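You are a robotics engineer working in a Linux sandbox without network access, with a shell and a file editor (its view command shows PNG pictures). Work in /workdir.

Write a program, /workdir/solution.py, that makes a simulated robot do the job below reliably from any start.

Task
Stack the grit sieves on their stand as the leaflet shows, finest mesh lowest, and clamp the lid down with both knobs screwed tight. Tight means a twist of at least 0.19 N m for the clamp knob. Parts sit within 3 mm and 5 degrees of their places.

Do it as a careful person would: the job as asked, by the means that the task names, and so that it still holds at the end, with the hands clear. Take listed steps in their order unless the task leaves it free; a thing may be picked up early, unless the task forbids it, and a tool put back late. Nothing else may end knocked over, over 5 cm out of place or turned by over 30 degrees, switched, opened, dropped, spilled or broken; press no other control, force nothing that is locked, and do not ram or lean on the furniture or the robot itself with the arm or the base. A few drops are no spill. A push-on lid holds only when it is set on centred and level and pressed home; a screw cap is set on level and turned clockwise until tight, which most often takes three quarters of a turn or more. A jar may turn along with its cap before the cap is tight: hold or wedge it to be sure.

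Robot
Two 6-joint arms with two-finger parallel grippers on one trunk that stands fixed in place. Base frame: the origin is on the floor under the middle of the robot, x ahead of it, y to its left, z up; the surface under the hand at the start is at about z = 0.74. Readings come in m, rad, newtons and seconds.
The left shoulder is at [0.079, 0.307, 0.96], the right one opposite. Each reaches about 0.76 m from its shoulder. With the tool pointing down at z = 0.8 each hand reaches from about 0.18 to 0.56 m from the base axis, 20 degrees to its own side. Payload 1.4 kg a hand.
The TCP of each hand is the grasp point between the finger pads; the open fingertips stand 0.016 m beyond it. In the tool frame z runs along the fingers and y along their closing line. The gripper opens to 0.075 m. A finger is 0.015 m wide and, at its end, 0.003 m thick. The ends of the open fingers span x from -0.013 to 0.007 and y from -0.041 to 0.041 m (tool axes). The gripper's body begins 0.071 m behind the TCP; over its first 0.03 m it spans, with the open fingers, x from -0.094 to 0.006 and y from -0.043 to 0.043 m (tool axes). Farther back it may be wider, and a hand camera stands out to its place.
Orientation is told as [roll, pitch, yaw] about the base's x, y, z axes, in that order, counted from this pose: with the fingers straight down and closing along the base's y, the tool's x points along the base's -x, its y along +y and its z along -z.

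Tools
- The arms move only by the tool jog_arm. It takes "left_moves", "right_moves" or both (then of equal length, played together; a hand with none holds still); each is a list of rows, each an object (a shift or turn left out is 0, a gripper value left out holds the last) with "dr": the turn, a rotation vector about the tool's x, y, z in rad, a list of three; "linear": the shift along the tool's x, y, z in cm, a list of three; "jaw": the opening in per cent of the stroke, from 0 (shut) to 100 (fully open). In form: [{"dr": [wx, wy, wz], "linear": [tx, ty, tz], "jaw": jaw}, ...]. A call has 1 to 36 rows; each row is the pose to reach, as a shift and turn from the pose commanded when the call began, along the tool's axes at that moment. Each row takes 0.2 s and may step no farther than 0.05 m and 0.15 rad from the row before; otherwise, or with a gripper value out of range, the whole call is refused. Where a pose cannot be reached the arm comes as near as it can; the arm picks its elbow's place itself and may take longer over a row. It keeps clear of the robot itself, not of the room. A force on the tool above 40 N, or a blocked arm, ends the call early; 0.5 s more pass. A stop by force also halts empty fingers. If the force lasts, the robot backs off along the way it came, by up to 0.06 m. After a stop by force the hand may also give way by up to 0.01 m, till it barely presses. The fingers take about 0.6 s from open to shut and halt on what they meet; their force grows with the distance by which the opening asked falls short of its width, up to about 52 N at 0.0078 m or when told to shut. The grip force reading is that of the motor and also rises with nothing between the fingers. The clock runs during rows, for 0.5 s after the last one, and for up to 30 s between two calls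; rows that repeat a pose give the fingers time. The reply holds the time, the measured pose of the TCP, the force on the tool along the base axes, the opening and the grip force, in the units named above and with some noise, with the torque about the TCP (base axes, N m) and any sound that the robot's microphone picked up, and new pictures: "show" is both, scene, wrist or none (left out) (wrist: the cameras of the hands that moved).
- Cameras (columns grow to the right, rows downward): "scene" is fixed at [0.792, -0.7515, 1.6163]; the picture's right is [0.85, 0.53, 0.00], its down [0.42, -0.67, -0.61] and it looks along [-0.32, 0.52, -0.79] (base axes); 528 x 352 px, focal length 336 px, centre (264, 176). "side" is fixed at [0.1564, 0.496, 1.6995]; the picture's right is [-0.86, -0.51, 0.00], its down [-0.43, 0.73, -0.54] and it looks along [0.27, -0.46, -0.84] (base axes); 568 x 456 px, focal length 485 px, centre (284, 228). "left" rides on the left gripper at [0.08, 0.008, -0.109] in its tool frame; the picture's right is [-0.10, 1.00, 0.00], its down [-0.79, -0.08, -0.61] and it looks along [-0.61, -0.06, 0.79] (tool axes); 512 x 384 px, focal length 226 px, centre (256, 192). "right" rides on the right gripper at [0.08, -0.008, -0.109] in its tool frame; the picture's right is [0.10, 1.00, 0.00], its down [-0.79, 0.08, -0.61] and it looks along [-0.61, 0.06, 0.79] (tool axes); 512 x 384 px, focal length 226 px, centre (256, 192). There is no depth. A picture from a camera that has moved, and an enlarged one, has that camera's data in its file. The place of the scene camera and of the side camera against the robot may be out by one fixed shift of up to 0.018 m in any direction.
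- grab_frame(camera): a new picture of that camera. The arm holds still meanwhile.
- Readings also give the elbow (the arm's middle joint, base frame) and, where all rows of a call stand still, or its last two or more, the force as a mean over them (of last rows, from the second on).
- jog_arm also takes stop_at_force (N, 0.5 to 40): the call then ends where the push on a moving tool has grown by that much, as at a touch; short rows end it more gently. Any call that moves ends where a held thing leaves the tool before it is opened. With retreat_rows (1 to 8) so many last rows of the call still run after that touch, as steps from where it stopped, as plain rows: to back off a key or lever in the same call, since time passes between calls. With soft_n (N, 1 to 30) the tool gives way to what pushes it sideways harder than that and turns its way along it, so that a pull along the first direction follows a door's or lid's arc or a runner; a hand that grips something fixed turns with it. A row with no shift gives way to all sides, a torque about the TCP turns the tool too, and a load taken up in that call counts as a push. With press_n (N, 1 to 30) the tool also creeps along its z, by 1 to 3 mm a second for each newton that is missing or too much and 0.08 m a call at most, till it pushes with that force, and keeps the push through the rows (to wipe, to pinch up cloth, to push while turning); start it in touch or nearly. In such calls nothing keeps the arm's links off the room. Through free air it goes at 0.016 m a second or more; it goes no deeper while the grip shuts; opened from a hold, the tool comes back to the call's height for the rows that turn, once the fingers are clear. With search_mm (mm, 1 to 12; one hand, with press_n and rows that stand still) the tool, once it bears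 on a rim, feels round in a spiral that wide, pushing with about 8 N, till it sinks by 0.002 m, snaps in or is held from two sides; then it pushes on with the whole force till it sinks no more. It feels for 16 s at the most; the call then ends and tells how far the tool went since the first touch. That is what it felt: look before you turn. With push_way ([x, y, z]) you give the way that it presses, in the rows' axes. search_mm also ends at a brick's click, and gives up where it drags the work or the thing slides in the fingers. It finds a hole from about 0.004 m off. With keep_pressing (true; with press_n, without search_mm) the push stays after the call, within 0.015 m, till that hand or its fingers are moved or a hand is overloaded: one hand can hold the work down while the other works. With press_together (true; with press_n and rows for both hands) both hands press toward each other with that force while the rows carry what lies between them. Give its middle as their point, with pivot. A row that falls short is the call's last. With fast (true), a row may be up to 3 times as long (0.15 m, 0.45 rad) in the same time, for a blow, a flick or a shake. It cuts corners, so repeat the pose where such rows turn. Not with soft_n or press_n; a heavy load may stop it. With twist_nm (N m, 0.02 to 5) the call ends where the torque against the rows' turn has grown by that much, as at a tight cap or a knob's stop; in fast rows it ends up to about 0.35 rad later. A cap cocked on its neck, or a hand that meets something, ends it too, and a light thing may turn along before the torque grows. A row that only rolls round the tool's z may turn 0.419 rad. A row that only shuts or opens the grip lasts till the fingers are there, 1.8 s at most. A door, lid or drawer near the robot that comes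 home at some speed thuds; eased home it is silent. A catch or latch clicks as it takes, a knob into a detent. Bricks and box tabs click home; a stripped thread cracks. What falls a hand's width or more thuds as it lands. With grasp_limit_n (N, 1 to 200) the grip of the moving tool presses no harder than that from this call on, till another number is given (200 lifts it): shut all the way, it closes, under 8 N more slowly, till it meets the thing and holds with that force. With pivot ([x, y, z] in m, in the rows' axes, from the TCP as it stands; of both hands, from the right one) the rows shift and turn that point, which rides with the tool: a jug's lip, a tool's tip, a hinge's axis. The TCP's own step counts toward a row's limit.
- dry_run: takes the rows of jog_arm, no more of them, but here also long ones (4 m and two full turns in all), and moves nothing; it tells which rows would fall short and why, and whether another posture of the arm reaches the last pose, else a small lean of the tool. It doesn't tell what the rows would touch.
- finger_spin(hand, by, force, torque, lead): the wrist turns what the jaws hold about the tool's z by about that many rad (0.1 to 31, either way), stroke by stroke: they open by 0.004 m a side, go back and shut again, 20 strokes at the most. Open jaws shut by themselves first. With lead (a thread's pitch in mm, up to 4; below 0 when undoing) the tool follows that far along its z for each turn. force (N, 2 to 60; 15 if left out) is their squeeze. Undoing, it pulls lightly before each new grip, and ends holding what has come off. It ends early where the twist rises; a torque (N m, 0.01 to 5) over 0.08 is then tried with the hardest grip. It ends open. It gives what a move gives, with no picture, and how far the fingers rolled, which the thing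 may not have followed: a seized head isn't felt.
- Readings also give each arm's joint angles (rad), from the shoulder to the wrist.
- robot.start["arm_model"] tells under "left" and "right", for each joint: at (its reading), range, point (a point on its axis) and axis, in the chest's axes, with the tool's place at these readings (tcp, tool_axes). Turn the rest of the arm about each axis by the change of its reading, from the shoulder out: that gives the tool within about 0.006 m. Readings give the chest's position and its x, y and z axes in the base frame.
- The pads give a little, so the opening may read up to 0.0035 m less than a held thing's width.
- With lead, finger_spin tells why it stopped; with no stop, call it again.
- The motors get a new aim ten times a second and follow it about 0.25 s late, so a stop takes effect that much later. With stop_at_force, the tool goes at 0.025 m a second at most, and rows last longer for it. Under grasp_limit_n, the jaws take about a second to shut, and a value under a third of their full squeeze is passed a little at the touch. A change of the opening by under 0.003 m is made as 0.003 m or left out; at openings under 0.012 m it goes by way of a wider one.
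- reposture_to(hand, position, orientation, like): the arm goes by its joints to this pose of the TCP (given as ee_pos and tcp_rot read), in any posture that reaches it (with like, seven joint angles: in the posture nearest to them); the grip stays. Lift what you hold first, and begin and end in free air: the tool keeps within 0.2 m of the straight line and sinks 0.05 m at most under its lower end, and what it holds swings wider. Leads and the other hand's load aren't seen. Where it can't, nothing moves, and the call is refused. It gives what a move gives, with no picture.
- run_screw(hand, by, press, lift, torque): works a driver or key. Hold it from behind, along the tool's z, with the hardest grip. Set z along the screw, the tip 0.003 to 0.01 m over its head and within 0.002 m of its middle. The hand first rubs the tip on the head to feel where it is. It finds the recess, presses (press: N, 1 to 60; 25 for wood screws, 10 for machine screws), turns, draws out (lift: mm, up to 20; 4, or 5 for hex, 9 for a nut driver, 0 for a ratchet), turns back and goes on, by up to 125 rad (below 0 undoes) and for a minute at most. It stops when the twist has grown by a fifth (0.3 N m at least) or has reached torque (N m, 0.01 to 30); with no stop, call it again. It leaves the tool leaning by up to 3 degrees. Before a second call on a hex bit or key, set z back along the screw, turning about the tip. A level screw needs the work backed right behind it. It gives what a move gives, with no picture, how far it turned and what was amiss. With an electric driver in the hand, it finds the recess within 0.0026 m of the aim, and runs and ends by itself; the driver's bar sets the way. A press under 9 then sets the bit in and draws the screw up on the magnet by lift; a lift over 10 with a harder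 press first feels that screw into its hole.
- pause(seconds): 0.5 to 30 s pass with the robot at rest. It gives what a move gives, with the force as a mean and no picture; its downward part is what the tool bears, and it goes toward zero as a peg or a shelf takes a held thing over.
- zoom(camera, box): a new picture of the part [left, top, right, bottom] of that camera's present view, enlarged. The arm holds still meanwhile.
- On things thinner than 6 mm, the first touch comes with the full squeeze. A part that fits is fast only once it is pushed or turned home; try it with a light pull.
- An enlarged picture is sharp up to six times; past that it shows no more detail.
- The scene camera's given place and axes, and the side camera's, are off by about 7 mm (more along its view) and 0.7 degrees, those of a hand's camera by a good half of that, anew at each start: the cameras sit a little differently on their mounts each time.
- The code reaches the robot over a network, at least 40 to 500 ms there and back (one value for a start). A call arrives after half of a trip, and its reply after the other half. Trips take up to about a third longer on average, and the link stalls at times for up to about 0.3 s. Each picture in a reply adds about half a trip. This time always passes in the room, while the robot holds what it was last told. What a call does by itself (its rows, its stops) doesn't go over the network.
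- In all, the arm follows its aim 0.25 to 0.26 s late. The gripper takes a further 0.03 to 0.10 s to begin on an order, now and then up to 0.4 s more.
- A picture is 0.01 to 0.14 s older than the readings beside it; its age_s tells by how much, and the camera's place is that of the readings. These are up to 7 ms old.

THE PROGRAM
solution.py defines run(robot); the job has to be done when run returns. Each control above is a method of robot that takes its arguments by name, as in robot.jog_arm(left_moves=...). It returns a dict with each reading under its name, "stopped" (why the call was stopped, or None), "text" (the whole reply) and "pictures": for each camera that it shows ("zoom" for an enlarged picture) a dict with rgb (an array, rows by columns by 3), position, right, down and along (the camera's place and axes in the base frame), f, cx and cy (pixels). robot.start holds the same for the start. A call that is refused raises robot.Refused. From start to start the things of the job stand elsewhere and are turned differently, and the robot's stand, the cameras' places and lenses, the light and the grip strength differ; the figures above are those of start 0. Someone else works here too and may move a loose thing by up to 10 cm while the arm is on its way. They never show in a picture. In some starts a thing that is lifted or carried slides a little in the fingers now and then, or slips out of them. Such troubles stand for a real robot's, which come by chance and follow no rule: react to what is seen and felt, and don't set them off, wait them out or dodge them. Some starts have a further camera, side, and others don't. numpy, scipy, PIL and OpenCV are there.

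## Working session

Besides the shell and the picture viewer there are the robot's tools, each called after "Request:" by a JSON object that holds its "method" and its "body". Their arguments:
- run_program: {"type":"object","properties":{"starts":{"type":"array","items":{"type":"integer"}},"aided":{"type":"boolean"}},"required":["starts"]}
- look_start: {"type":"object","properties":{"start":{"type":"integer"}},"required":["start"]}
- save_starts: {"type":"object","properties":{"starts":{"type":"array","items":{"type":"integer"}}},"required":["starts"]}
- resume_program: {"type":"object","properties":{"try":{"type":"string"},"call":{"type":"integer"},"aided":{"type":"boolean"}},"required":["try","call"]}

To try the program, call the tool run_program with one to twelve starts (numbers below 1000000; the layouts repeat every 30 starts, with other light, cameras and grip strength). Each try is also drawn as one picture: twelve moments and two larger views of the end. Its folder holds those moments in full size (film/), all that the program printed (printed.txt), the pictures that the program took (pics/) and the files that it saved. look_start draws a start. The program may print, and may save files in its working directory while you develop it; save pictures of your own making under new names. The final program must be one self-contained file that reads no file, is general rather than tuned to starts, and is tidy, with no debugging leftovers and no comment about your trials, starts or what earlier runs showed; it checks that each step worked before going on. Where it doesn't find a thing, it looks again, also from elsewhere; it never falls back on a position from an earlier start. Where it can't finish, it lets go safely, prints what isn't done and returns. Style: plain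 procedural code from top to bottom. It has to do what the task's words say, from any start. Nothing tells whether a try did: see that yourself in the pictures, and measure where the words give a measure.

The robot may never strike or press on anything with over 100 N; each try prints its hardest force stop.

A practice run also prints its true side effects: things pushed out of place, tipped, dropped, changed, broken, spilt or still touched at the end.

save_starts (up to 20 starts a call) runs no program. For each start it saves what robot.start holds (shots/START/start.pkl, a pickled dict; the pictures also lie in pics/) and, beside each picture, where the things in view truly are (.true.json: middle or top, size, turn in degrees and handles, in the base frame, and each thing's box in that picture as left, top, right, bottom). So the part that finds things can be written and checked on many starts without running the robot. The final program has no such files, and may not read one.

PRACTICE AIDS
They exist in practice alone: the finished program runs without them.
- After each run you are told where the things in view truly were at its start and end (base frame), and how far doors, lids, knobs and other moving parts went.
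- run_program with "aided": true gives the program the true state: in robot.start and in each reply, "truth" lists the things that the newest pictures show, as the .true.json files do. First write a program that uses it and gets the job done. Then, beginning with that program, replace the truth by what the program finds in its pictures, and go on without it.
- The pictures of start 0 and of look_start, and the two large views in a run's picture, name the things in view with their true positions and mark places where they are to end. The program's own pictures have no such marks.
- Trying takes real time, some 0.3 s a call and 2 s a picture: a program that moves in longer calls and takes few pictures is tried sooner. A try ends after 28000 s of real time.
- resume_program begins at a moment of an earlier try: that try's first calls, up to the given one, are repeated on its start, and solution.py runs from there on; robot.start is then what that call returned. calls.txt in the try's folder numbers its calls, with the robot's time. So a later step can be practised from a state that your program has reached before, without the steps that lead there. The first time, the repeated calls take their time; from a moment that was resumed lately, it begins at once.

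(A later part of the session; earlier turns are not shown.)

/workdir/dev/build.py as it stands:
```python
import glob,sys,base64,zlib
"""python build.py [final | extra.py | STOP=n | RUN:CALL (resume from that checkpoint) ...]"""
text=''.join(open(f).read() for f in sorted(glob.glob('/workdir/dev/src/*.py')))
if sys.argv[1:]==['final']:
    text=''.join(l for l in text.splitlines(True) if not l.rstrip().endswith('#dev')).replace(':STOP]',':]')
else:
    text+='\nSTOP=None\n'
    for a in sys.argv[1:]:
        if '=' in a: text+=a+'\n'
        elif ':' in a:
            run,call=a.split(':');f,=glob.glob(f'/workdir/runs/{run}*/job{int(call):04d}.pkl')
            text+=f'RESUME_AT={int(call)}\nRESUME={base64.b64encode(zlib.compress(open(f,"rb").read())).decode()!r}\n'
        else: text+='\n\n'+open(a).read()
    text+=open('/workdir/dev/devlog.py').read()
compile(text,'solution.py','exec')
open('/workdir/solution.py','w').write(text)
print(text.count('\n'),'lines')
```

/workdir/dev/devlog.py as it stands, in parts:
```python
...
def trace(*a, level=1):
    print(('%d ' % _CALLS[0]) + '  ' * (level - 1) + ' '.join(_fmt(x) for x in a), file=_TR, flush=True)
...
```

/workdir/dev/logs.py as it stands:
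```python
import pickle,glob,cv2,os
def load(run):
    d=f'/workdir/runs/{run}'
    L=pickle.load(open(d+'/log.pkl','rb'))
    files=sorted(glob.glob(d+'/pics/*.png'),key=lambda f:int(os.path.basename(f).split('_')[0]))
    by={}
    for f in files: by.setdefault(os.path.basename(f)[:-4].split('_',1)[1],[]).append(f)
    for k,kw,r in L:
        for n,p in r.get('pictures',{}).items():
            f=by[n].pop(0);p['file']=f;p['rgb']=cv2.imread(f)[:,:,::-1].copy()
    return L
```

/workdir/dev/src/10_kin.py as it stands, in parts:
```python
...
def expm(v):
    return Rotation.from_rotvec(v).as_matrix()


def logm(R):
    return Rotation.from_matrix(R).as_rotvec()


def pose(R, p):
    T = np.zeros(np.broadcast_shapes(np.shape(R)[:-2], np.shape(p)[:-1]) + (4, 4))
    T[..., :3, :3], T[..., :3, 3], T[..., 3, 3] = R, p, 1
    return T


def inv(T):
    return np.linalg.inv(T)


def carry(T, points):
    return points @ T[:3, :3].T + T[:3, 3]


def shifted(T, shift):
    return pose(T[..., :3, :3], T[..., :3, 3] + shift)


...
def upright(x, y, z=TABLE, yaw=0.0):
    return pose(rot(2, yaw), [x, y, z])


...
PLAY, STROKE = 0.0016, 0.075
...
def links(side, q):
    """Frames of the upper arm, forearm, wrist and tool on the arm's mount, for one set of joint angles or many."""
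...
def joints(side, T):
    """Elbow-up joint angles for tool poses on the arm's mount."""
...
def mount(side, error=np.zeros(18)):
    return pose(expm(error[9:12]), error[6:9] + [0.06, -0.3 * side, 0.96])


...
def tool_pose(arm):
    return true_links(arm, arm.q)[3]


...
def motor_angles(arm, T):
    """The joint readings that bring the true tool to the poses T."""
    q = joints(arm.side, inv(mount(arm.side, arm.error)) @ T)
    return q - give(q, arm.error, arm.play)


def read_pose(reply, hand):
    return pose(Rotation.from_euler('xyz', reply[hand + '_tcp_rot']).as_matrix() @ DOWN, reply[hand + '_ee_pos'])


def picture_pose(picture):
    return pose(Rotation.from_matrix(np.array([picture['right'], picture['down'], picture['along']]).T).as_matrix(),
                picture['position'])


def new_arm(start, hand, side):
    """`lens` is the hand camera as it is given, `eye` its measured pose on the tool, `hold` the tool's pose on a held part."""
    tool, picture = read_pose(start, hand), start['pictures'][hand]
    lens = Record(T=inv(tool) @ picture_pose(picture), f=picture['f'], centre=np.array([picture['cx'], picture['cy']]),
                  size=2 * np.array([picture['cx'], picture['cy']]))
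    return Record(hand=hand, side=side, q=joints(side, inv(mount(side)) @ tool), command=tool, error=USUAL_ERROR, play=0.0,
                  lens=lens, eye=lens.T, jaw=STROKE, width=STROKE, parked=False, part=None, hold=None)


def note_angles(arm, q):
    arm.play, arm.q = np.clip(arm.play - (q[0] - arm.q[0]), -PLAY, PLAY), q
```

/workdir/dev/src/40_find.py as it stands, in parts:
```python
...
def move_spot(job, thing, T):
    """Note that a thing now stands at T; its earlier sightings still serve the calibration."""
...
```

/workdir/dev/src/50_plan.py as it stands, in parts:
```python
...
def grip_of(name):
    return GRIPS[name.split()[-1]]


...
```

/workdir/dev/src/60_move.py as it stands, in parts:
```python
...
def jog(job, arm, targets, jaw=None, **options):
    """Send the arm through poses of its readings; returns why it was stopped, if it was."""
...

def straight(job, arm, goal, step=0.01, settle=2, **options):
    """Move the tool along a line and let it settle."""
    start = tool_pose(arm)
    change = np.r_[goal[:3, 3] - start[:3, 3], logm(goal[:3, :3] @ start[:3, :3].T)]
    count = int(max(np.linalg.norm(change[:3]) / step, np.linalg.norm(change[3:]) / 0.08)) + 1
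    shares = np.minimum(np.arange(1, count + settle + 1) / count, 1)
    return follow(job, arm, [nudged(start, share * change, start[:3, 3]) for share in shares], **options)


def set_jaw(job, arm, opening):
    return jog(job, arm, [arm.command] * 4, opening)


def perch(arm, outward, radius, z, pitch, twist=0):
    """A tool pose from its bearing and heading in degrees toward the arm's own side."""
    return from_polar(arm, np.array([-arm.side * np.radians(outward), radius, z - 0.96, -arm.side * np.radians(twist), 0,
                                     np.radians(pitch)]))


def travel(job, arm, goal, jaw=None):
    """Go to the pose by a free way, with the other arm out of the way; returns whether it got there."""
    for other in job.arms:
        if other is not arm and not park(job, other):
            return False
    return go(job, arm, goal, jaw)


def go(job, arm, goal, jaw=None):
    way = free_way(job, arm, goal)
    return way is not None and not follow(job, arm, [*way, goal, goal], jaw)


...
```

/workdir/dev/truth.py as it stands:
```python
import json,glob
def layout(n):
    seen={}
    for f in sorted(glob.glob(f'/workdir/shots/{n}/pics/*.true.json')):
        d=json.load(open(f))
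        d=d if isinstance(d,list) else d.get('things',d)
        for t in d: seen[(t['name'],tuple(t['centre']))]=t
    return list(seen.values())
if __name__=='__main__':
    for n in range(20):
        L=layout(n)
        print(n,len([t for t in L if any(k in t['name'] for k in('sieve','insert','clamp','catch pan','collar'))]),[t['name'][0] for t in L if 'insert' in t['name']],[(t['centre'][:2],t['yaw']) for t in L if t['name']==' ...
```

```bash
cd /workdir && grep -B3 'NOT SEATED' runs/011_start0/trace.txt | cut -c1-150 | grep see; grep -v '^[0-9]*   \(jog\)' runs/011_start0/trace.txt | cut -c1-130 | awk '$1>425' | head -48; cat > dev/t4.py <<'EOF'
from lib import *
L=pickle.load(open(glob.glob(f'/workdir/runs/{sys.argv[1]}*/log.pkl')[0],'rb'))
last=L[0][2];cmd={h:read_pose(last,h) for h in('left','right')};S={'left':-1.,'right':1.}
J=lambda h,T:joints(S[h],inv(mount(S[h]))@T)
for i,(k,kw,r) in enumerate(L):
    if k!='jog_arm': continue
    h=[x for x in kw if x.endswith('moves')][0][:-6];row=kw[h+'_moves'][-1]
    new=cmd[h]@pose(expm(row['dr']),np.array(row['linear'])/100);got=read_pose(r,h)
    if int(sys.argv[2])<=i<=int(sys.argv[3]):
        print(i,h[0],len(kw[h+'_moves']),'dcmd',np.round(1000*(J(h,new)-J(h,cmd[h]))).astype(int),'err',np.round(1000*(J(h,got)-J(h,new)),1),'xyz',np.round(1000*(got-new)[:3,3],1))
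    cmd[h]=got if r['stopped'] else new
EOF
cd dev; python t4.py 011 284 306
```

```text
126   see red insert sc 0.53 sh 0.45 d [-2.0 0.5 3.1] tilt 1.2 sd [0.1 0 0.2] v0126_43.jpg
309   see frame sc 0.59 sh 0.83 d [3.3 2.2 -0.7] tilt 0.0 sd [0.1 0.1 0.1] v0309_148.jpg
386   see collar sc 0.62 sh 0.87 d [3.1 2.1 -0.4] tilt 0.1 sd [0.1 0.1 0.1] v0386_192.jpg
427 width 24.8
428 DROPPED lid [0.588 -0.329 0.827]
429 MOVED lid [0.594 -0.329] [0.594 -0.333 0.74] score 0.682
429 plan lid right stops 0 ease 0.928 0.928 pitch 20.0 off [-0.006 0] to [0.46 -0.088 0.93]
432   see lid sc 0.74 sh 1.00 d [-0.4 0 0.2] tilt 0.1 sd [0.1 0 0.1] v0432_211.jpg
434   see lid sc 0.74 sh 0.98 d [-0.3 0.2 -0.5] tilt 0.1 sd [0.1 0 0.1] v0434_212.jpg
437 width 24.8
439   see lid sc 0.73 sh 0.84 d [0.2 0.1 0] tilt 0.2 sd [0.1 0 0.1] v0439_213.jpg
441   see lid sc 0.71 sh 0.85 d [-0.2 -0.1 0] tilt 0.3 sd [0.1 0.1 0.1] v0441_214.jpg
441   see collar sc 0.55 sh 0.42 d [0.3 -0.9 0.5] tilt 0.1 sd [0.1 0.1 0.2] v0441_215.jpg
441 miss [-0.5 1.2 25.6] tilt 0.289 yaw 0.367
443   see lid sc 0.74 sh 0.84 d [0 0 0] tilt 0.5 sd [0.1 0.1 0.1] v0443_216.jpg
443   see collar sc 0.68 sh 0.27 d [0.5 -1.1 1.0] tilt 0.1 sd [0.1 0.1 0.3] v0443_217.jpg
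443 miss [-1.6 -0.2 11.5] tilt 0.53 yaw 0.0297
445   see lid sc 0.76 sh 0.84 d [0 -0 0] tilt 0.5 sd [0.1 0.1 0.1] v0445_218.jpg
445   see collar sc 0.66 sh 0.28 d [0.5 -1.3 1.0] tilt 0.0 sd [0.1 0.1 0.3] v0445_219.jpg
445 miss [-1.6 -0.2 11.5] tilt 0.524 yaw -0.00348
447   see lid sc 0.76 sh 0.84 d [0 0 -0] tilt 0.5 sd [0.1 0.1 0.1] v0447_220.jpg
447   see collar sc 0.65 sh 0.28 d [0.7 -1.6 1.0] tilt 0.1 sd [0.1 0.1 0.3] v0447_221.jpg
447 miss [-1.6 -0.2 11.5] tilt 0.52 yaw -0.0451
449   see lid sc 0.75 sh 0.85 d [-0 0 0] tilt 0.3 sd [0.1 0.1 0.1] v0449_222.jpg
449   see collar sc 0.64 sh 0.30 d [0.3 -0.7 0.6] tilt 0.1 sd [0.1 0.1 0.2] v0449_223.jpg
449 miss [-0.1 -1.0 12.9] tilt 0.348 yaw -0.0611
451   see lid sc 0.75 sh 0.85 d [-0 0 0] tilt 0.4 sd [0.1 0.1 0.1] v0451_224.jpg
451   see collar sc 0.65 sh 0.29 d [-0.1 0.3 0.9] tilt 0.1 sd [0.1 0.1 0.3] v0451_225.jpg
451 miss [-0.4 -1.0 11.8] tilt 0.421 yaw -0.122
453   see lid sc 0.75 sh 0.85 d [-0 0 0] tilt 0.4 sd [0.1 0.1 0.1] v0453_226.jpg
453   see collar sc 0.65 sh 0.29 d [-0.2 0.3 0.9] tilt 0.1 sd [0.1 0.1 0.3] v0453_227.jpg
453 miss [-0.9 -0.2 11.9] tilt 0.426 yaw -0.0885
455 down [-0.9 0 -0.8]
458   see lid sc 0.77 sh 0.93 d [-1.2 -0.1 -0.8] tilt 0.2 sd [0.1 0.1 0.1] v0458_228.jpg
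458 plan bar right stops 0 ease 0.739 0.631 pitch 40.0 off [0.012 0] to [0.458 -0.091 0.96]
461   see bar sc 0.85 sh 0.58 d [1.1 2.9 -0.2] tilt 0.4 sd [0.1 0.8 0.3] v0461_229.jpg
463   see bar sc 0.70 sh 0.76 d [-0.4 2.3 0.5] tilt 0.3 sd [0 0.2 0.1] v0463_230.jpg
466 width 23.3
468   see bar sc 0.67 sh 0.71 d [-0.1 0.6 -0.6] tilt 1.6 sd [0.1 0.1 0.1] v0468_231.jpg
470   see bar sc 0.72 sh 0.71 d [0 0.6 0.1] tilt 0.8 sd [0.1 0.1 0.1] v0470_232.jpg
470   see stand none v0470_233.jpg
473   see bar sc 0.73 sh 0.70 d [0 -0 -0] tilt 0.3 sd [0.1 0.1 0.1] v0473_234.jpg
473   see stand none v0473_235.jpg
476   see bar sc 0.71 sh 0.70 d [0 0 0] tilt 0.5 sd [0.1 0.1 0.1] v0476_236.jpg
476   see stand none v0476_237.jpg
479   see bar sc 0.38 sh 0.69 d [-0.3 -1.0 1.3] tilt 0.7 sd [0.1 0.2 0.1] v0479_238.jpg
479   see bar sc 0.38 sh 0.66 d [-0.2 -2.3 1.9] tilt 0.4 sd [0.1 0.1 0.1] v0479_239.jpg
479   see bar sc 0.48 sh 0.66 d [0.1 0.3 -2.1] tilt 4.4 sd [0 0.3 0.2] v0479_240.jpg
479   see bar sc 0.39 sh 0.59 d [3.0 0.5 14.9] tilt 9.0 sd [0.3 0.2 0.1] v0479_241.jpg
479   see bar sc 0.36 sh 0.61 d [1.1 -0.4 -5.8] tilt 13.6 sd [0.1 0.5 0.3] v0479_242.jpg
479   see bar sc 0.50 sh 0.78 d [0.1 7.0 -1.3] tilt 18.6 sd [10.0 0.9 2.7] v0479_243.jpg
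284 l 7 dcmd [   0   68   77 -145    0    0] err [ -3.8   6.8 -18.2  14.9   5.8   3. ] xyz [1.7 2.8 1. ]
286 l 1 dcmd [ 6 -1  0  0  3  5] err [ -4.6   8.1 -18.5  15.    3.7   0.4] xyz [1.6 3.  0.4]
287 l 5 dcmd [  0  42  23 -65   0   0] err [ -5.1   3.  -14.6  15.1   3.4  -0.1] xyz [1.2 3.3 1.7]
288 l 4 dcmd [0 0 0 0 0 0] err [ -4.7   2.9 -14.7  15.4   3.6   0.3] xyz [1.2 3.1 1.8]
289 l 9 dcmd [   0 -110  -98  208    0    0] err [ -4.2  10.6 -11.   11.2   2.2   0.6] xyz [-0.3  2.6 -2.7]
291 l 22 dcmd [ 774   34 -405  394 -131 -196] err [ -6.4   8.  -11.8  10.8   3.1   1.1] xyz [ 2.8  2.8 -1.2]
293 l 6 dcmd [  3  -4  60 -56   0   0] err [ -7.1  14.4 -25.8  22.    4.8   0.7] xyz [ 3.5  3.  -0.8]
295 l 4 dcmd [ 3  0  0 -1  1  2] err [ -6.3  13.8 -24.2  20.6   3.5  -1. ] xyz [ 3.1  2.6 -0.9]
297 l 4 dcmd [ 1  1 -2  1  1  1] err [ -7.3  12.6 -21.9  19.6   2.8  -1.8] xyz [ 3.3  3.1 -0.9]
299 l 4 dcmd [0 0 0 0 0 0] err [ -5.2  11.2 -11.   14.    4.    1.1] xyz [ 1.7  3.1 -3.4]
301 l 4 dcmd [ 0 -1  0  1  0  0] err [ -5.2  12.7 -10.7  12.6   4.3   1. ] xyz [ 1.9  3.  -4.1]
303 l 4 dcmd [0 0 1 0 0 0] err [ -5.2  12.9 -11.3  13.1   4.2   1. ] xyz [ 1.9  3.  -4.1]
305 l 4 dcmd [ 0  1 -1  1  0  0] err [ -5.4  12.3 -10.2  12.5   3.8   1. ] xyz [ 1.9  3.1 -4.1]
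306 l 5 dcmd [  0   0  56 -56   0   0] err [ -6.2   8.1 -17.9  15.4   2.3  -0.2] xyz [3.  2.3 0.4]
```

```bash
cd /workdir/dev && tail -1 ../runs/011_start0/trace.txt; cat > x3.py <<'EOF'
def run(robot):
    job = Record(robot=robot, arms=[new_arm(robot.start, 'left', -1.0), new_arm(robot.start, 'right', 1.0)], things=[], stack=[], sightings=[], sides=[])
    arm=job.arms[0]
    go(job, arm, perch(arm, -np.degrees(arm.q[0]), 0.22, 1.03, 12))
    go(job, arm, perch(arm, 0, 0.5, 1.06, 35, -10))
    def step(d,n,extra=0):
        jog(job,arm,[shifted(arm.command,np.array(d)/1000*min(1,(i+1)/n)) for i in range(n+extra)])
    for _ in range(8): step([0,0,0],1)
    for ax in range(3):
        for s in (1,-1):
            for _ in range(7): step(s*0.5*np.eye(3)[ax],1)
            for _ in range(3): step([0,0,0],1)
    for n in (2,6,16):
        for s in (-1,1,-1,1):
            step([0,0,s*16],n)
            for _ in range(3): step([0,0,0],1)
EOF
python build.py x3.py; cat > t5.py <<'EOF'
from lib import *
for f in sorted(glob.glob(f'/workdir/runs/{sys.argv[1]}*/log.pkl')):
    L=pickle.load(open(f,'rb'));h='left';cmd=read_pose(L[0][2],h);E=[];Q=[];T=[]
    J=lambda T:joints(-1.,inv(mount(-1.))@T)
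    for k,kw,r in L[1:]:
        row=kw[h+'_moves'][-1];cmd=cmd@pose(expm(row['dr']),np.array(row['linear'])/100);got=read_pose(r,h)
        E.append(1000*(got-cmd)[:3,3]);Q.append(1000*(J(got)-J(cmd)));T.append(r['time_s'])
    E=np.array(E)[1:];Q=np.array(Q)[1:]
    fm=lambda a:' '.join('%4.1f'%x for x in a)
    print(f.split('/')[-2],'dt',np.round(np.diff(T)[3],2))
    print('still',*[fm(E[:9,i]) for i in range(3)],sep=' | ')
    for ax in range(3): print('xyz'[ax],'steps',fm(E[9+20*ax:29+20*ax,ax]),'| other max',np.abs(np.delete(E[9+20*ax:29+20*ax],ax,1)).max(0))
    for k,n in enumerate((2,6,16)):
        for i in range(3): print('rows',n,'xyz'[i],' | '.join(fm(E[69+16*k+4*j:73+16*k+4*j,i]) for j in range(4)))
    print('joint err sd',Q.std(0).round(1),'mean',Q.mean(0).round(1))
EOF
```

```text
483 real time 971.4 cpu 95.4
1406 lines
```

Request:
{"method": "run_program", "body": {"starts": [0,3]}}

```text
start 0: the program ran to its end; ended at 152 s after 118 calls; force stops 0; side effects: none; picture: runs/012_start0/film.png
truly, at the start (base frame, m): sieve stand middle [0.46, -0.093, 0.863], turned -88.0 degrees; catch pan middle [0.406, 0.072, 0.757], turned -90.0 degrees; sieve frame middle [0.612, -0.028, 0.758], turned -87.0 degrees; red mesh insert middle [0.544, -0.282, 0.752], turned 84.0 degrees; sieve frame middle [0.613, 0.168, 0.758], turned 44.0 degrees; yellow mesh insert middle [0.353, -0.45, 0.752], turned 171.0 degrees; sieve frame middle [0.602, 0.314, 0.758], turned -63.0 degrees; green mesh insert middle [0.418, -0.265, 0.752], turned -100.0 degrees; sieve frame middle [0.396, 0.216, 0.758], turned 94.0 degrees; blue mesh insert middle [0.485, -0.412, 0.752], turned -91.0 degrees; filling collar middle [0.435, 0.42,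 0.762], turned -5.0 degrees; sieve lid middle [0.6, -0.593, 0.755], turned 14.0 degrees; clamp bar middle [0.312, -0.134, 0.746], turned 83.0 degrees; clamp knob middle [0.301, -0.288, 0.747], turned 163.0 degrees; clamp knob middle [0.461, -0.519, 0.747], turned 54.0 degrees; small blue echeveria middle [0.386, 0.771, 0.77], turned -90.0 degrees
truly, at the end (base frame, m): sieve stand middle [0.46, -0.093, 0.863], turned -88.0 degrees; catch pan middle [0.406, 0.072, 0.757], turned -90.0 degrees; sieve frame middle [0.612, -0.028, 0.758], turned -87.0 degrees; red mesh insert middle [0.544, -0.282, 0.752], turned 84.0 degrees; sieve frame middle [0.613, 0.168, 0.758], turned 44.0 degrees; yellow mesh insert middle [0.353, -0.45, 0.752], turned 171.0 degrees; sieve frame middle [0.602, 0.314, 0.758], turned -63.0 degrees; green mesh insert middle [0.418, -0.265, 0.752], turned -100.0 degrees; sieve frame middle [0.396, 0.216, 0.758], turned 94.0 degrees; blue mesh insert middle [0.485, -0.412, 0.752], turned -91.0 degrees; filling collar middle [0.435, 0.42, 0.762], turned -5.0 degrees; sieve lid middle [0.6, -0.593, 0.755], turned 14.0 degrees; clamp bar middle [0.312, -0.134, 0.746], turned 83.0 degrees; clamp knob middle [0.301, -0.288, 0.747], turned 163.0 degrees; clamp knob middle [0.461, -0.519, 0.747], turned 54.0 degrees

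start 3: the program ran to its end; ended at 111 s after 118 calls; force stops 0; side effects: none; picture: runs/012_start3/film.png
truly, at the start (base frame, m): sieve stand middle [0.535, 0.049, 0.863], turned -139.0 degrees; catch pan middle [0.464, 0.227, 0.757], turned -77.0 degrees; sieve frame middle [0.478, 0.399, 0.758], turned 112.0 degrees; red mesh insert middle [0.522, -0.126, 0.752], turned -95.0 degrees; sieve frame middle [0.605, 0.3, 0.758], turned -2.0 degrees; yellow mesh insert middle [0.417, -0.425, 0.752], turned 37.0 degrees; sieve frame middle [0.325, 0.481, 0.758], turned -144.0 degrees; green mesh insert middle [0.295, -0.184, 0.752], turned -145.0 degrees; sieve frame middle [0.304, 0.098, 0.758], turned -145.0 degrees; blue mesh insert middle [0.476, -0.258, 0.752], turned -173.0 degrees; filling collar middle [0.279, 0.339, 0.762], turned 85.0 degrees; sieve lid middle [0.577, -0.417, 0.755], turned 177.0 degrees; clamp bar middle [0.388, 0.048, 0.746], turned -90.0 degrees; clamp knob middle [0.604, -0.124, 0.747], turned -58.0 degrees; clamp knob middle [0.441, -0.113, 0.747], turned 106.0 degrees
truly, at the end (base frame, m): sieve stand middle [0.535, 0.049, 0.863], turned -139.0 degrees; catch pan middle [0.464, 0.227, 0.757], turned -77.0 degrees; sieve frame middle [0.478, 0.399, 0.758], turned 112.0 degrees; red mesh insert middle [0.522, -0.126, 0.752], turned -95.0 degrees; sieve frame middle [0.605, 0.3, 0.758], turned -2.0 degrees; yellow mesh insert middle [0.417, -0.425, 0.752], turned 37.0 degrees; sieve frame middle [0.325, 0.481, 0.758], turned -144.0 degrees; green mesh insert middle [0.295, -0.184, 0.752], turned -145.0 degrees; sieve frame middle [0.304, 0.098, 0.758], turned -145.0 degrees; blue mesh insert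 middle [0.476, -0.258, 0.752], turned -173.0 degrees; filling collar middle [0.279, 0.339, 0.762], turned 85.0 degrees; sieve lid middle [0.577, -0.417, 0.755], turned 177.0 degrees; clamp bar middle [0.388, 0.048, 0.746], turned -90.0 degrees; clamp knob middle [0.604, -0.124, 0.747], turned -58.0 degrees; clamp knob middle [0.441, -0.113, 0.747], turned 106.0 degrees; leaflet middle [0.793, 0.106, 0.873], turned -88.0 degrees
```

```bash
cd /workdir/dev && python t5.py 012
```

```text
012_start0 dt 1.1
still |  0.7  0.7  0.7  0.7  0.7  0.7  0.7  0.7  0.7 |  0.3  0.3  0.3  0.3  0.3  0.3  0.3  0.3  0.3 |  0.2  0.3  0.3  0.3  0.3  0.3  0.3  0.3  0.3
x steps  0.2  0.8  0.3  0.5 -0.0 -0.5 -0.0 -0.0 -0.0 -0.0 -0.4  0.1 -0.4 -0.3 -0.2 -0.2 -0.8 -0.6 -0.6 -0.6 | other max [0.8789 1.253 ]
y steps -0.1  0.3  0.1  0.1 -0.4  0.2 -0.3 -0.3 -0.3 -0.3  0.2  0.7  0.2  0.7  0.4  0.9  1.1  1.1  1.1  1.1 | other max [0.7294 1.953 ]
z steps -0.5  0.4  0.6  0.4 -0.1  0.2  0.1  0.1  0.1  0.1  0.6  1.1 -1.5 -1.1 -0.6 -1.5 -1.3 -1.4 -1.4 -1.4 | other max [1.1294 0.8789]
rows 2 x -1.3 -1.3 -1.3 -1.3 | -0.2 -0.5 -0.5 -0.5 | -0.5 -0.6 -0.6 -0.6 | -0.4 -0.4 -0.4 -0.4
rows 2 y  0.2  0.2  0.2  0.2 |  0.2  0.2  0.2  0.2 |  0.1  0.1  0.1  0.1 |  0.5  0.5  0.5  0.5
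rows 2 z -0.8 -1.1 -1.1 -1.1 |  1.1  0.4  0.4  0.4 | -1.3 -1.2 -1.2 -1.2 | -0.2 -0.1 -0.1 -0.1
rows 6 x -0.4 -0.4 -0.4 -0.4 |  0.5  0.5  0.5  0.5 | -0.9 -0.9 -0.9 -0.9 |  0.4  0.4  0.4  0.4
rows 6 y  0.6  0.6  0.6  0.6 |  0.7  0.7  0.7  0.7 |  0.4  0.4  0.4  0.4 |  0.7  0.7  0.7  0.7
rows 6 z -1.0 -1.0 -1.0 -1.0 |  0.7  0.7  0.7  0.7 | -1.1 -1.1 -1.1 -1.1 |  0.5  0.6  0.6  0.6
rows 16 x -0.5 -0.5 -0.5 -0.5 |  0.1  0.1  0.1  0.1 | -1.1 -1.1 -1.1 -1.1 |  0.1  0.1  0.1  0.1
rows 16 y  0.5  0.5  0.5  0.5 |  0.4  0.4  0.4  0.4 |  0.1  0.1  0.1  0.1 |  0.1  0.1  0.1  0.1
rows 16 z -0.9 -0.9 -0.9 -0.9 |  0.5  0.5  0.5  0.5 | -1.2 -1.2 -1.2 -1.2 |  0.9  0.9  0.9  0.9
joint err sd [0.8 3.2 5.8 4.3 1.5 1.9] mean [-1.   2.4 -4.2  4.2 -1.6 -2.7]
012_start3 dt 0.8
still | -1.5 -1.5 -1.5 -1.5 -1.5 -1.5 -1.5 -1.5 -1.5 |  1.1  1.1  1.1  1.1  1.1  1.1  1.1  1.1  1.1 | -1.7 -1.8 -1.8 -1.8 -1.8 -1.8 -1.8 -1.8 -1.8
x steps -0.9 -0.3 -0.5 -0.0 -0.0 -0.5  0.2  0.2  0.2  0.2  0.7  0.4 -0.0 -0.2 -0.1  0.4 -0.4 -0.3 -0.3 -0.3 | other max [1.1711 1.553 ]
y steps  0.3 -0.2  0.2 -0.0 -0.5 -0.2  0.9  0.9  0.9  0.9  1.1  0.6  0.3  0.7  1.2  0.9  1.3  1.3  1.3  1.3 | other max [0.7293 1.953 ]
z steps -1.0  0.9  1.3  0.9  0.4  0.7  1.0  1.0  1.0  1.0 -1.4 -1.0 -0.5 -0.8 -0.4 -1.2 -0.7 -0.7 -0.7 -0.7 | other max [0.8293 0.5711]
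rows 2 x -0.9 -1.0 -1.0 -1.0 | -0.1 -0.0 -0.0  0.1 | -1.3 -1.1 -1.1 -1.1 | -0.9 -0.9 -0.9 -0.9
rows 2 y  0.3  0.3  0.3  0.3 | -0.2 -0.1 -0.1 -0.1 | -0.4  0.2  0.2  0.2 |  0.2  0.2  0.2  0.2
rows 2 z -0.9 -0.9 -0.9 -0.9 |  0.4  0.9  0.9  0.9 | -0.4 -0.7 -0.7 -0.7 |  1.1  1.3  1.3  1.3
rows 6 x -0.3 -0.3 -0.3 -0.3 | -0.2 -0.2 -0.2 -0.2 | -0.7 -0.8 -0.8 -0.8 |  0.3  0.3  0.3  0.3
rows 6 y  0.6  0.6  0.6  0.6 | -0.4 -0.4 -0.4 -0.4 | -0.0 -0.0 -0.0 -0.0 | -0.6 -0.6 -0.6 -0.6
rows 6 z  0.5  0.4  0.4  0.4 |  0.2  0.3  0.3  0.3 | -1.3 -1.4 -1.4 -1.4 | -0.2 -0.1 -0.1 -0.1
rows 16 x -0.6 -0.6 -0.6 -0.6 |  0.3  0.2  0.2  0.2 | -1.1 -1.1 -1.1 -1.1 |  0.2  0.2  0.2  0.2
rows 16 y  0.2  0.1  0.1  0.1 |  0.1  0.3  0.3  0.3 |  0.4  0.4  0.4  0.4 |  0.2  0.3  0.3  0.3
rows 16 z -0.9 -1.1 -1.1 -1.1 |  0.2  0.6  0.6  0.6 | -0.6 -0.6 -0.6 -0.6 |  1.4  1.5  1.5  1.5
joint err sd [0.9 4.4 8.3 5.6 1.6 1.3] mean [-1.9 -3.8  7.7 -4.  -3.7 -1.2]
```

```bash
cd /workdir && python - <<'EOF'
import cv2,numpy as np,glob
fs=['v0461_229','v0463_230','v0468_231','v0470_232','v0479_238','v0126_43']
ims=[cv2.imread(f'runs/011_start0/{f}.jpg') for f in fs]
ims=[cv2.resize(i,(512,384)) for i in ims]
cv2.imwrite('/tmp/m.png',np.vstack([np.hstack(ims[:3]),np.hstack(ims[3:])]))
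EOF
```

```text
(no output)
```

View /tmp/m.png

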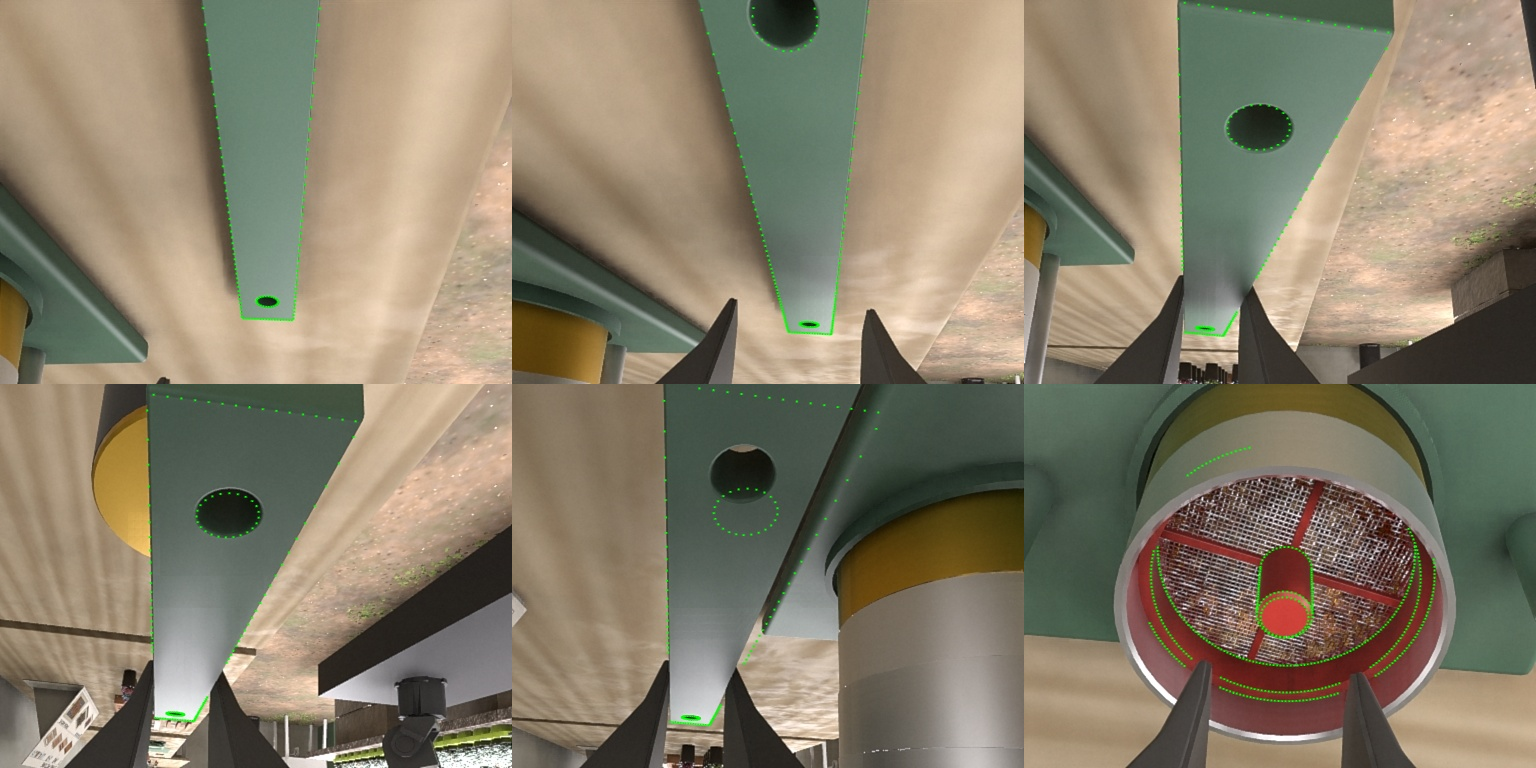

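```bash
cd /workdir/dev
python - <<'EOF'
p='src/10_kin.py';s=open(p).read()
s=s.replace("command=tool, ","")
s=s.replace('''def note_angles''','''def reading_pose(arm, q):
    return mount(arm.side) @ links(arm.side, q)[3]


def note_angles''')
open(p,'w').write(s)
p='src/60_move.py';s=open(p).read()
a=s.index('def jog');b=s.index('def straight')
s=s[:a]+'''def jog(job, arm, angles, jaw=None, **options):
    """Send the arm through readings of its joints, as shifts from where it is; returns why it was stopped, if it was."""
    grip = {} if jaw is None else {'jaw': 100 * jaw / STROKE}
    base = arm.q
    for first in range(0, len(angles), 36):
        batch = np.array(angles[first:first + 36])
        rows = [{'dr': logm(step[:3, :3]).tolist(), 'linear': (100 * step[:3, 3]).tolist(), **grip}
                for step in inv(reading_pose(arm, base)) @ reading_pose(arm, batch)]
        reply = job.robot.jog_arm(**{arm.hand + '_moves': rows}, **options)
        base, reached = batch[-1], joints(arm.side, inv(mount(arm.side)) @ read_pose(reply, arm.hand))
        trace('jog', arm.hand[0], len(rows), jaw, options or '', 'err', np.round(1000 * (reading_pose(arm, reached) - reading_pose(arm, base))[:3, 3], 1), 'F', reply[arm.hand + '_force'], 'M', reply[arm.hand + '_torque'], 'w', 1000 * reply[arm.hand + '_grip_width'], (reply['stopped'] or '')[:110], level=2)  #dev
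        for q in [q for q in batch if not reply['stopped'] and abs(q[0] - base[0]) > 0.01] + [reached]:
            note_angles(arm, q)
        arm.width, arm.parked = reply[arm.hand + '_grip_width'], False
        if arm.part and arm.width < 0.4 * grip_of(arm.part.name).width:
            trace('DROPPED', arm.part.name, tool_pose(arm)[:3, 3])  #dev
            move_spot(job, arm.part, upright(*(tool_pose(arm) @ inv(arm.hold))[:2, 3]))
            arm.part.lost, arm.part = True, None
            return 'the part has left the fingers'
        if reply['stopped']:
            return reply['stopped']
    return None


def follow(job, arm, poses, jaw=None, **options):
    """Take the true tool through the poses, making up for the play of the first joint."""
    q = motor_angles(arm, np.array(poses))
    play, bearing = arm.play, arm.q[0]
    for row in q:
        if abs(row[0] - bearing) > 0.0004:
            play, bearing = -np.sign(row[0] - bearing) * PLAY, row[0]
        row[0] += arm.play - play
    return jog(job, arm, q, jaw, **options)


'''+s[b:]
s=s.replace("jog(job, arm, [arm.command] * 4, opening)","jog(job, arm, [arm.q] * 4, opening)")
open(p,'w').write(s)
EOF
cat > x4.py <<'EOF'
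def run(robot):
    job = Record(robot=robot, arms=[new_arm(robot.start, 'left', -1.0), new_arm(robot.start, 'right', 1.0)], things=[], stack=[], sightings=[], sides=[])
    for arm in job.arms:
        go(job, arm, perch(arm, -np.degrees(arm.q[0]), 0.22, 1.03, 12))
    for arm,p in zip(job.arms,((0,0.42,1.03,25,0),(10,0.36,1.03,15,0))):
        travel(job, arm, perch(arm,*p))
        def step(j,d):
            jog(job,arm,[arm.q+d*np.eye(6)[j]]*2);robot.zoom(camera=arm.hand,box=[176,0,336,120])
        for j,ds in ((0,[.01]+[-.0012]*6+[.0012]*6),(4,[.02,-.008,-.012,.008,.012]),(5,[.02,-.008,-.012,.008,.012])):
            for d in ds: step(j,d)
EOF
python build.py x4.py; cat > t6.py <<'EOF'
from lib import *
for d in sorted(glob.glob(f'/workdir/runs/{sys.argv[1]}*')):
    L=load(d.split('/')[-1])
    for h,s in(('left',-1.),('right',1.)):
        arm=new_arm(L[0][2],h,s);Z=[r['pictures']['zoom'] for k,kw,r in L if k=='zoom' and kw['camera']==h]
        def gray(p):
            g=cv2.cvtColor(p['rgb'],cv2.COLOR_RGB2GRAY).astype(np.float32);return g
        out=[]
        for a,b in ((0,13),(13,18),(18,23)):
          p0=Z[a];C0=picture_pose(p0);q0=joints(s,inv(mount(s))@C0@inv(arm.eye))
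          pts=cv2.goodFeaturesToTrack(gray(p0),80,.02,12);rows=[]
          cur=pts;prev=p0
          for p in Z[a+1:b]:
            cur,st,_=cv2.calcOpticalFlowPyrLK(gray(prev).astype(np.uint8),gray(p).astype(np.uint8),cur,None,winSize=(25,25));prev=p
            ray=np.c_[(pts[:,0]-[p0['cx']-.5,p0['cy']-.5])/p0['f'],np.ones(len(pts))]@C0[:3,:3].T
            W=C0[:3,3]+ray*((.755-C0[2,3])/ray[:,2])[:,None]
            C=picture_pose(p);X=carry(inv(C),W);uv=X[:,:2]/X[:,2:]*p['f']+[p['cx']-.5,p['cy']-.5]
            e=np.median((cur[:,0]-uv)*X[:,2:]/p['f'],0)*1000
            q=joints(s,inv(mount(s))@C@inv(arm.eye))
            rows.append('%5.1f:%5.2f'%(1000*(q-q0)[{0:0,13:4,18:5}[a]],e[0]))
          print(d.split('/')[-1],h[0],'r=%.2f'%np.linalg.norm(W.mean(0)[:2]-mount(s)[:2,3]),' '.join(rows))
EOF
```

```text
1404 lines
```

Request:
{"method": "run_program", "body": {"starts": [0,12]}}

```text
start 0: the program ran to its end; ended at 107 s after 98 calls; force stops 0; side effects: none; picture: runs/013_start0/film.png
truly, at the start (base frame, m): sieve stand middle [0.46, -0.093, 0.863], turned -88.0 degrees; catch pan middle [0.406, 0.072, 0.757], turned -90.0 degrees; sieve frame middle [0.612, -0.028, 0.758], turned -87.0 degrees; red mesh insert middle [0.544, -0.282, 0.752], turned 84.0 degrees; sieve frame middle [0.613, 0.168, 0.758], turned 44.0 degrees; yellow mesh insert middle [0.353, -0.45, 0.752], turned 171.0 degrees; sieve frame middle [0.602, 0.314, 0.758], turned -63.0 degrees; green mesh insert middle [0.418, -0.265, 0.752], turned -100.0 degrees; sieve frame middle [0.396, 0.216, 0.758], turned 94.0 degrees; blue mesh insert middle [0.485, -0.412, 0.752], turned -91.0 degrees; filling collar middle [0.435, 0.42, 0.762], turned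 -5.0 degrees; sieve lid middle [0.6, -0.593, 0.755], turned 14.0 degrees; clamp bar middle [0.312, -0.134, 0.746], turned 83.0 degrees; clamp knob middle [0.301, -0.288, 0.747], turned 163.0 degrees; clamp knob middle [0.461, -0.519, 0.747], turned 54.0 degrees; small blue echeveria middle [0.386, 0.771, 0.77], turned -90.0 degrees
truly, at the end (base frame, m): sieve stand middle [0.46, -0.093, 0.863], turned -88.0 degrees; catch pan middle [0.406, 0.072, 0.757], turned -90.0 degrees; sieve frame middle [0.612, -0.028, 0.758], turned -87.0 degrees; red mesh insert middle [0.544, -0.282, 0.752], turned 84.0 degrees; sieve frame middle [0.613, 0.168, 0.758], turned 44.0 degrees; yellow mesh insert middle [0.353, -0.45, 0.752], turned 171.0 degrees; sieve frame middle [0.602, 0.314, 0.758], turned -63.0 degrees; green mesh insert middle [0.418, -0.265, 0.752], turned -100.0 degrees; sieve frame middle [0.396, 0.216, 0.758], turned 94.0 degrees; blue mesh insert middle [0.485, -0.412, 0.752], turned -91.0 degrees; filling collar middle [0.435, 0.42, 0.762], turned -5.0 degrees; sieve lid middle [0.6, -0.593, 0.755], turned 14.0 degrees; clamp bar middle [0.312, -0.134, 0.746], turned 83.0 degrees; clamp knob middle [0.301, -0.288, 0.747], turned 163.0 degrees; clamp knob middle [0.461, -0.519, 0.747], turned 54.0 degrees; small blue echeveria middle [0.386, 0.771, 0.77], turned -90.0 degrees

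start 12: the program ran to its end; ended at 80 s after 98 calls; force stops 0; side effects: none; picture: runs/013_start12/film.png
truly, at the start (base frame, m): sieve stand middle [0.513, 0.11, 0.863], turned 58.0 degrees; catch pan middle [0.47, 0.288, 0.757], turned -83.0 degrees; sieve frame middle [0.593, 0.356, 0.758], turned -1.0 degrees; red mesh insert middle [0.307, -0.093, 0.752], turned 158.0 degrees; sieve frame middle [0.348, 0.436, 0.758], turned 81.0 degrees; yellow mesh insert middle [0.567, -0.109, 0.752], turned -58.0 degrees; sieve frame middle [0.602, 0.557, 0.758], turned 4.0 degrees; green mesh insert middle [0.343, 0.058, 0.752], turned -68.0 degrees; sieve frame middle [0.48, 0.424, 0.758], turned 71.0 degrees; blue mesh insert middle [0.347, -0.315, 0.752], turned -176.0 degrees; filling collar middle [0.373, 0.578, 0.762], turned 126.0 degrees; sieve lid middle [0.728, -0.165, 0.755], turned -110.0 degrees; clamp bar middle [0.306, 0.23, 0.746], turned 101.0 degrees; clamp knob middle [0.431, -0.203, 0.747], turned -49.0 degrees; clamp knob middle [0.39, -0.051, 0.747], turned -97.0 degrees
truly, at the end (base frame, m): sieve stand middle [0.513, 0.11, 0.863], turned 58.0 degrees; catch pan middle [0.47, 0.288, 0.757], turned -83.0 degrees; sieve frame middle [0.593, 0.356, 0.758], turned -1.0 degrees; red mesh insert middle [0.307, -0.093, 0.752], turned 158.0 degrees; sieve frame middle [0.348, 0.436, 0.758], turned 81.0 degrees; yellow mesh insert middle [0.567, -0.109, 0.752], turned -58.0 degrees; sieve frame middle [0.602, 0.557, 0.758], turned 4.0 degrees; green mesh insert middle [0.343, 0.058, 0.752], turned -68.0 degrees; sieve frame middle [0.48, 0.424, 0.758], turned 71.0 degrees; blue mesh insert middle [0.347, -0.315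, 0.752], turned -176.0 degrees; filling collar middle [0.373, 0.578, 0.762], turned 126.0 degrees; sieve lid middle [0.728, -0.165, 0.755], turned -110.0 degrees; clamp bar middle [0.306, 0.23, 0.746], turned 101.0 degrees; clamp knob middle [0.431, -0.203, 0.747], turned -49.0 degrees; clamp knob middle [0.39, -0.051, 0.747], turned -97.0 degrees
```

```bash
cd /workdir/dev && python t6.py 013; tail -qn1 ../runs/013*/trace.txt; ls -l --time-style=full-iso ../runs/013*/trace.txt ../solution.py
```

```text
013_start0 l r=0.56   0.0: 0.00   0.0: 0.01  -2.1: 0.97  -1.8: 1.10  -3.3: 1.85  -5.7: 2.78  -3.7: 1.86  -3.7: 1.81  -1.3: 0.61  -1.3: 0.58   2.0: 0.15   2.0: 0.17
013_start0 l r=0.56  -0.8:-1.23  -9.6:-0.63  -9.7: 0.54   7.3:-0.48
013_start0 l r=0.56  -0.5: 0.31  -9.5:-0.78  -9.4: 0.55  -0.7:-0.74
013_start0 r r=0.38  -1.0:-0.34  -3.1:-1.04  -3.1:-1.05  -2.7:-1.08  -2.7:-1.10  -5.6:-1.93  -5.6:-1.93  -3.8:-1.14  -3.8:-1.14  -3.8:-1.13  -0.8:-0.18  -0.8:-0.17
013_start0 r r=0.39  -0.4: 0.27 -11.0: 0.38 -10.8:-0.26  -0.5:-1.17
013_start0 r r=0.39   0.0: 0.00 -11.0: 0.20 -10.6: 0.54   3.3: 0.29
013_start12 l r=0.60  -1.3: 0.78  -2.3: 1.44  -5.4: 3.16  -5.4: 3.16  -7.6: 2.97  -8.5: 3.19  -8.2: 2.93  -6.3: 1.54  -6.3: 1.53  -4.7: 0.88  -2.0: 0.44  -2.0: 0.44
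013_start12 l r=0.60  -6.4: 0.63 -15.5:-0.52 -15.1:-0.38  -2.3: 1.08
013_start12 l r=0.60  -0.0:-0.15 -13.7:-0.25 -12.8:-0.44  -1.0: 0.90
013_start12 r r=0.45   0.0:-0.00  -0.7:-0.48  -0.1:-0.08  -2.9:-1.42  -2.9:-1.44  -4.3:-2.90  -3.0:-1.92   0.1:-0.40   0.1:-0.36   0.1:-0.35   0.1:-0.42   0.3:-0.33
013_start12 r r=0.45  -0.5: 1.06 -10.7: 1.66  -6.7: 1.21   3.2: 0.20
013_start12 r r=0.45  -0.3:-0.63 -15.4:-1.26  -8.7:-0.93  -1.0: 0.31
98 real time 74.2 cpu 0.895
98 real time 55.3 cpu 0.931
-rw-r--r-- 1 agent agent  4228 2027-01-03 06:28:58.834230318 +0000 ../runs/013_start0/trace.txt
-rw-r--r-- 1 agent agent  4218 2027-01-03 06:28:39.794229515 +0000 ../runs/013_start12/trace.txt
-rw-r--r-- 1 agent agent 70333 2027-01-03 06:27:27.645912856 +0000 ../solution.py
```

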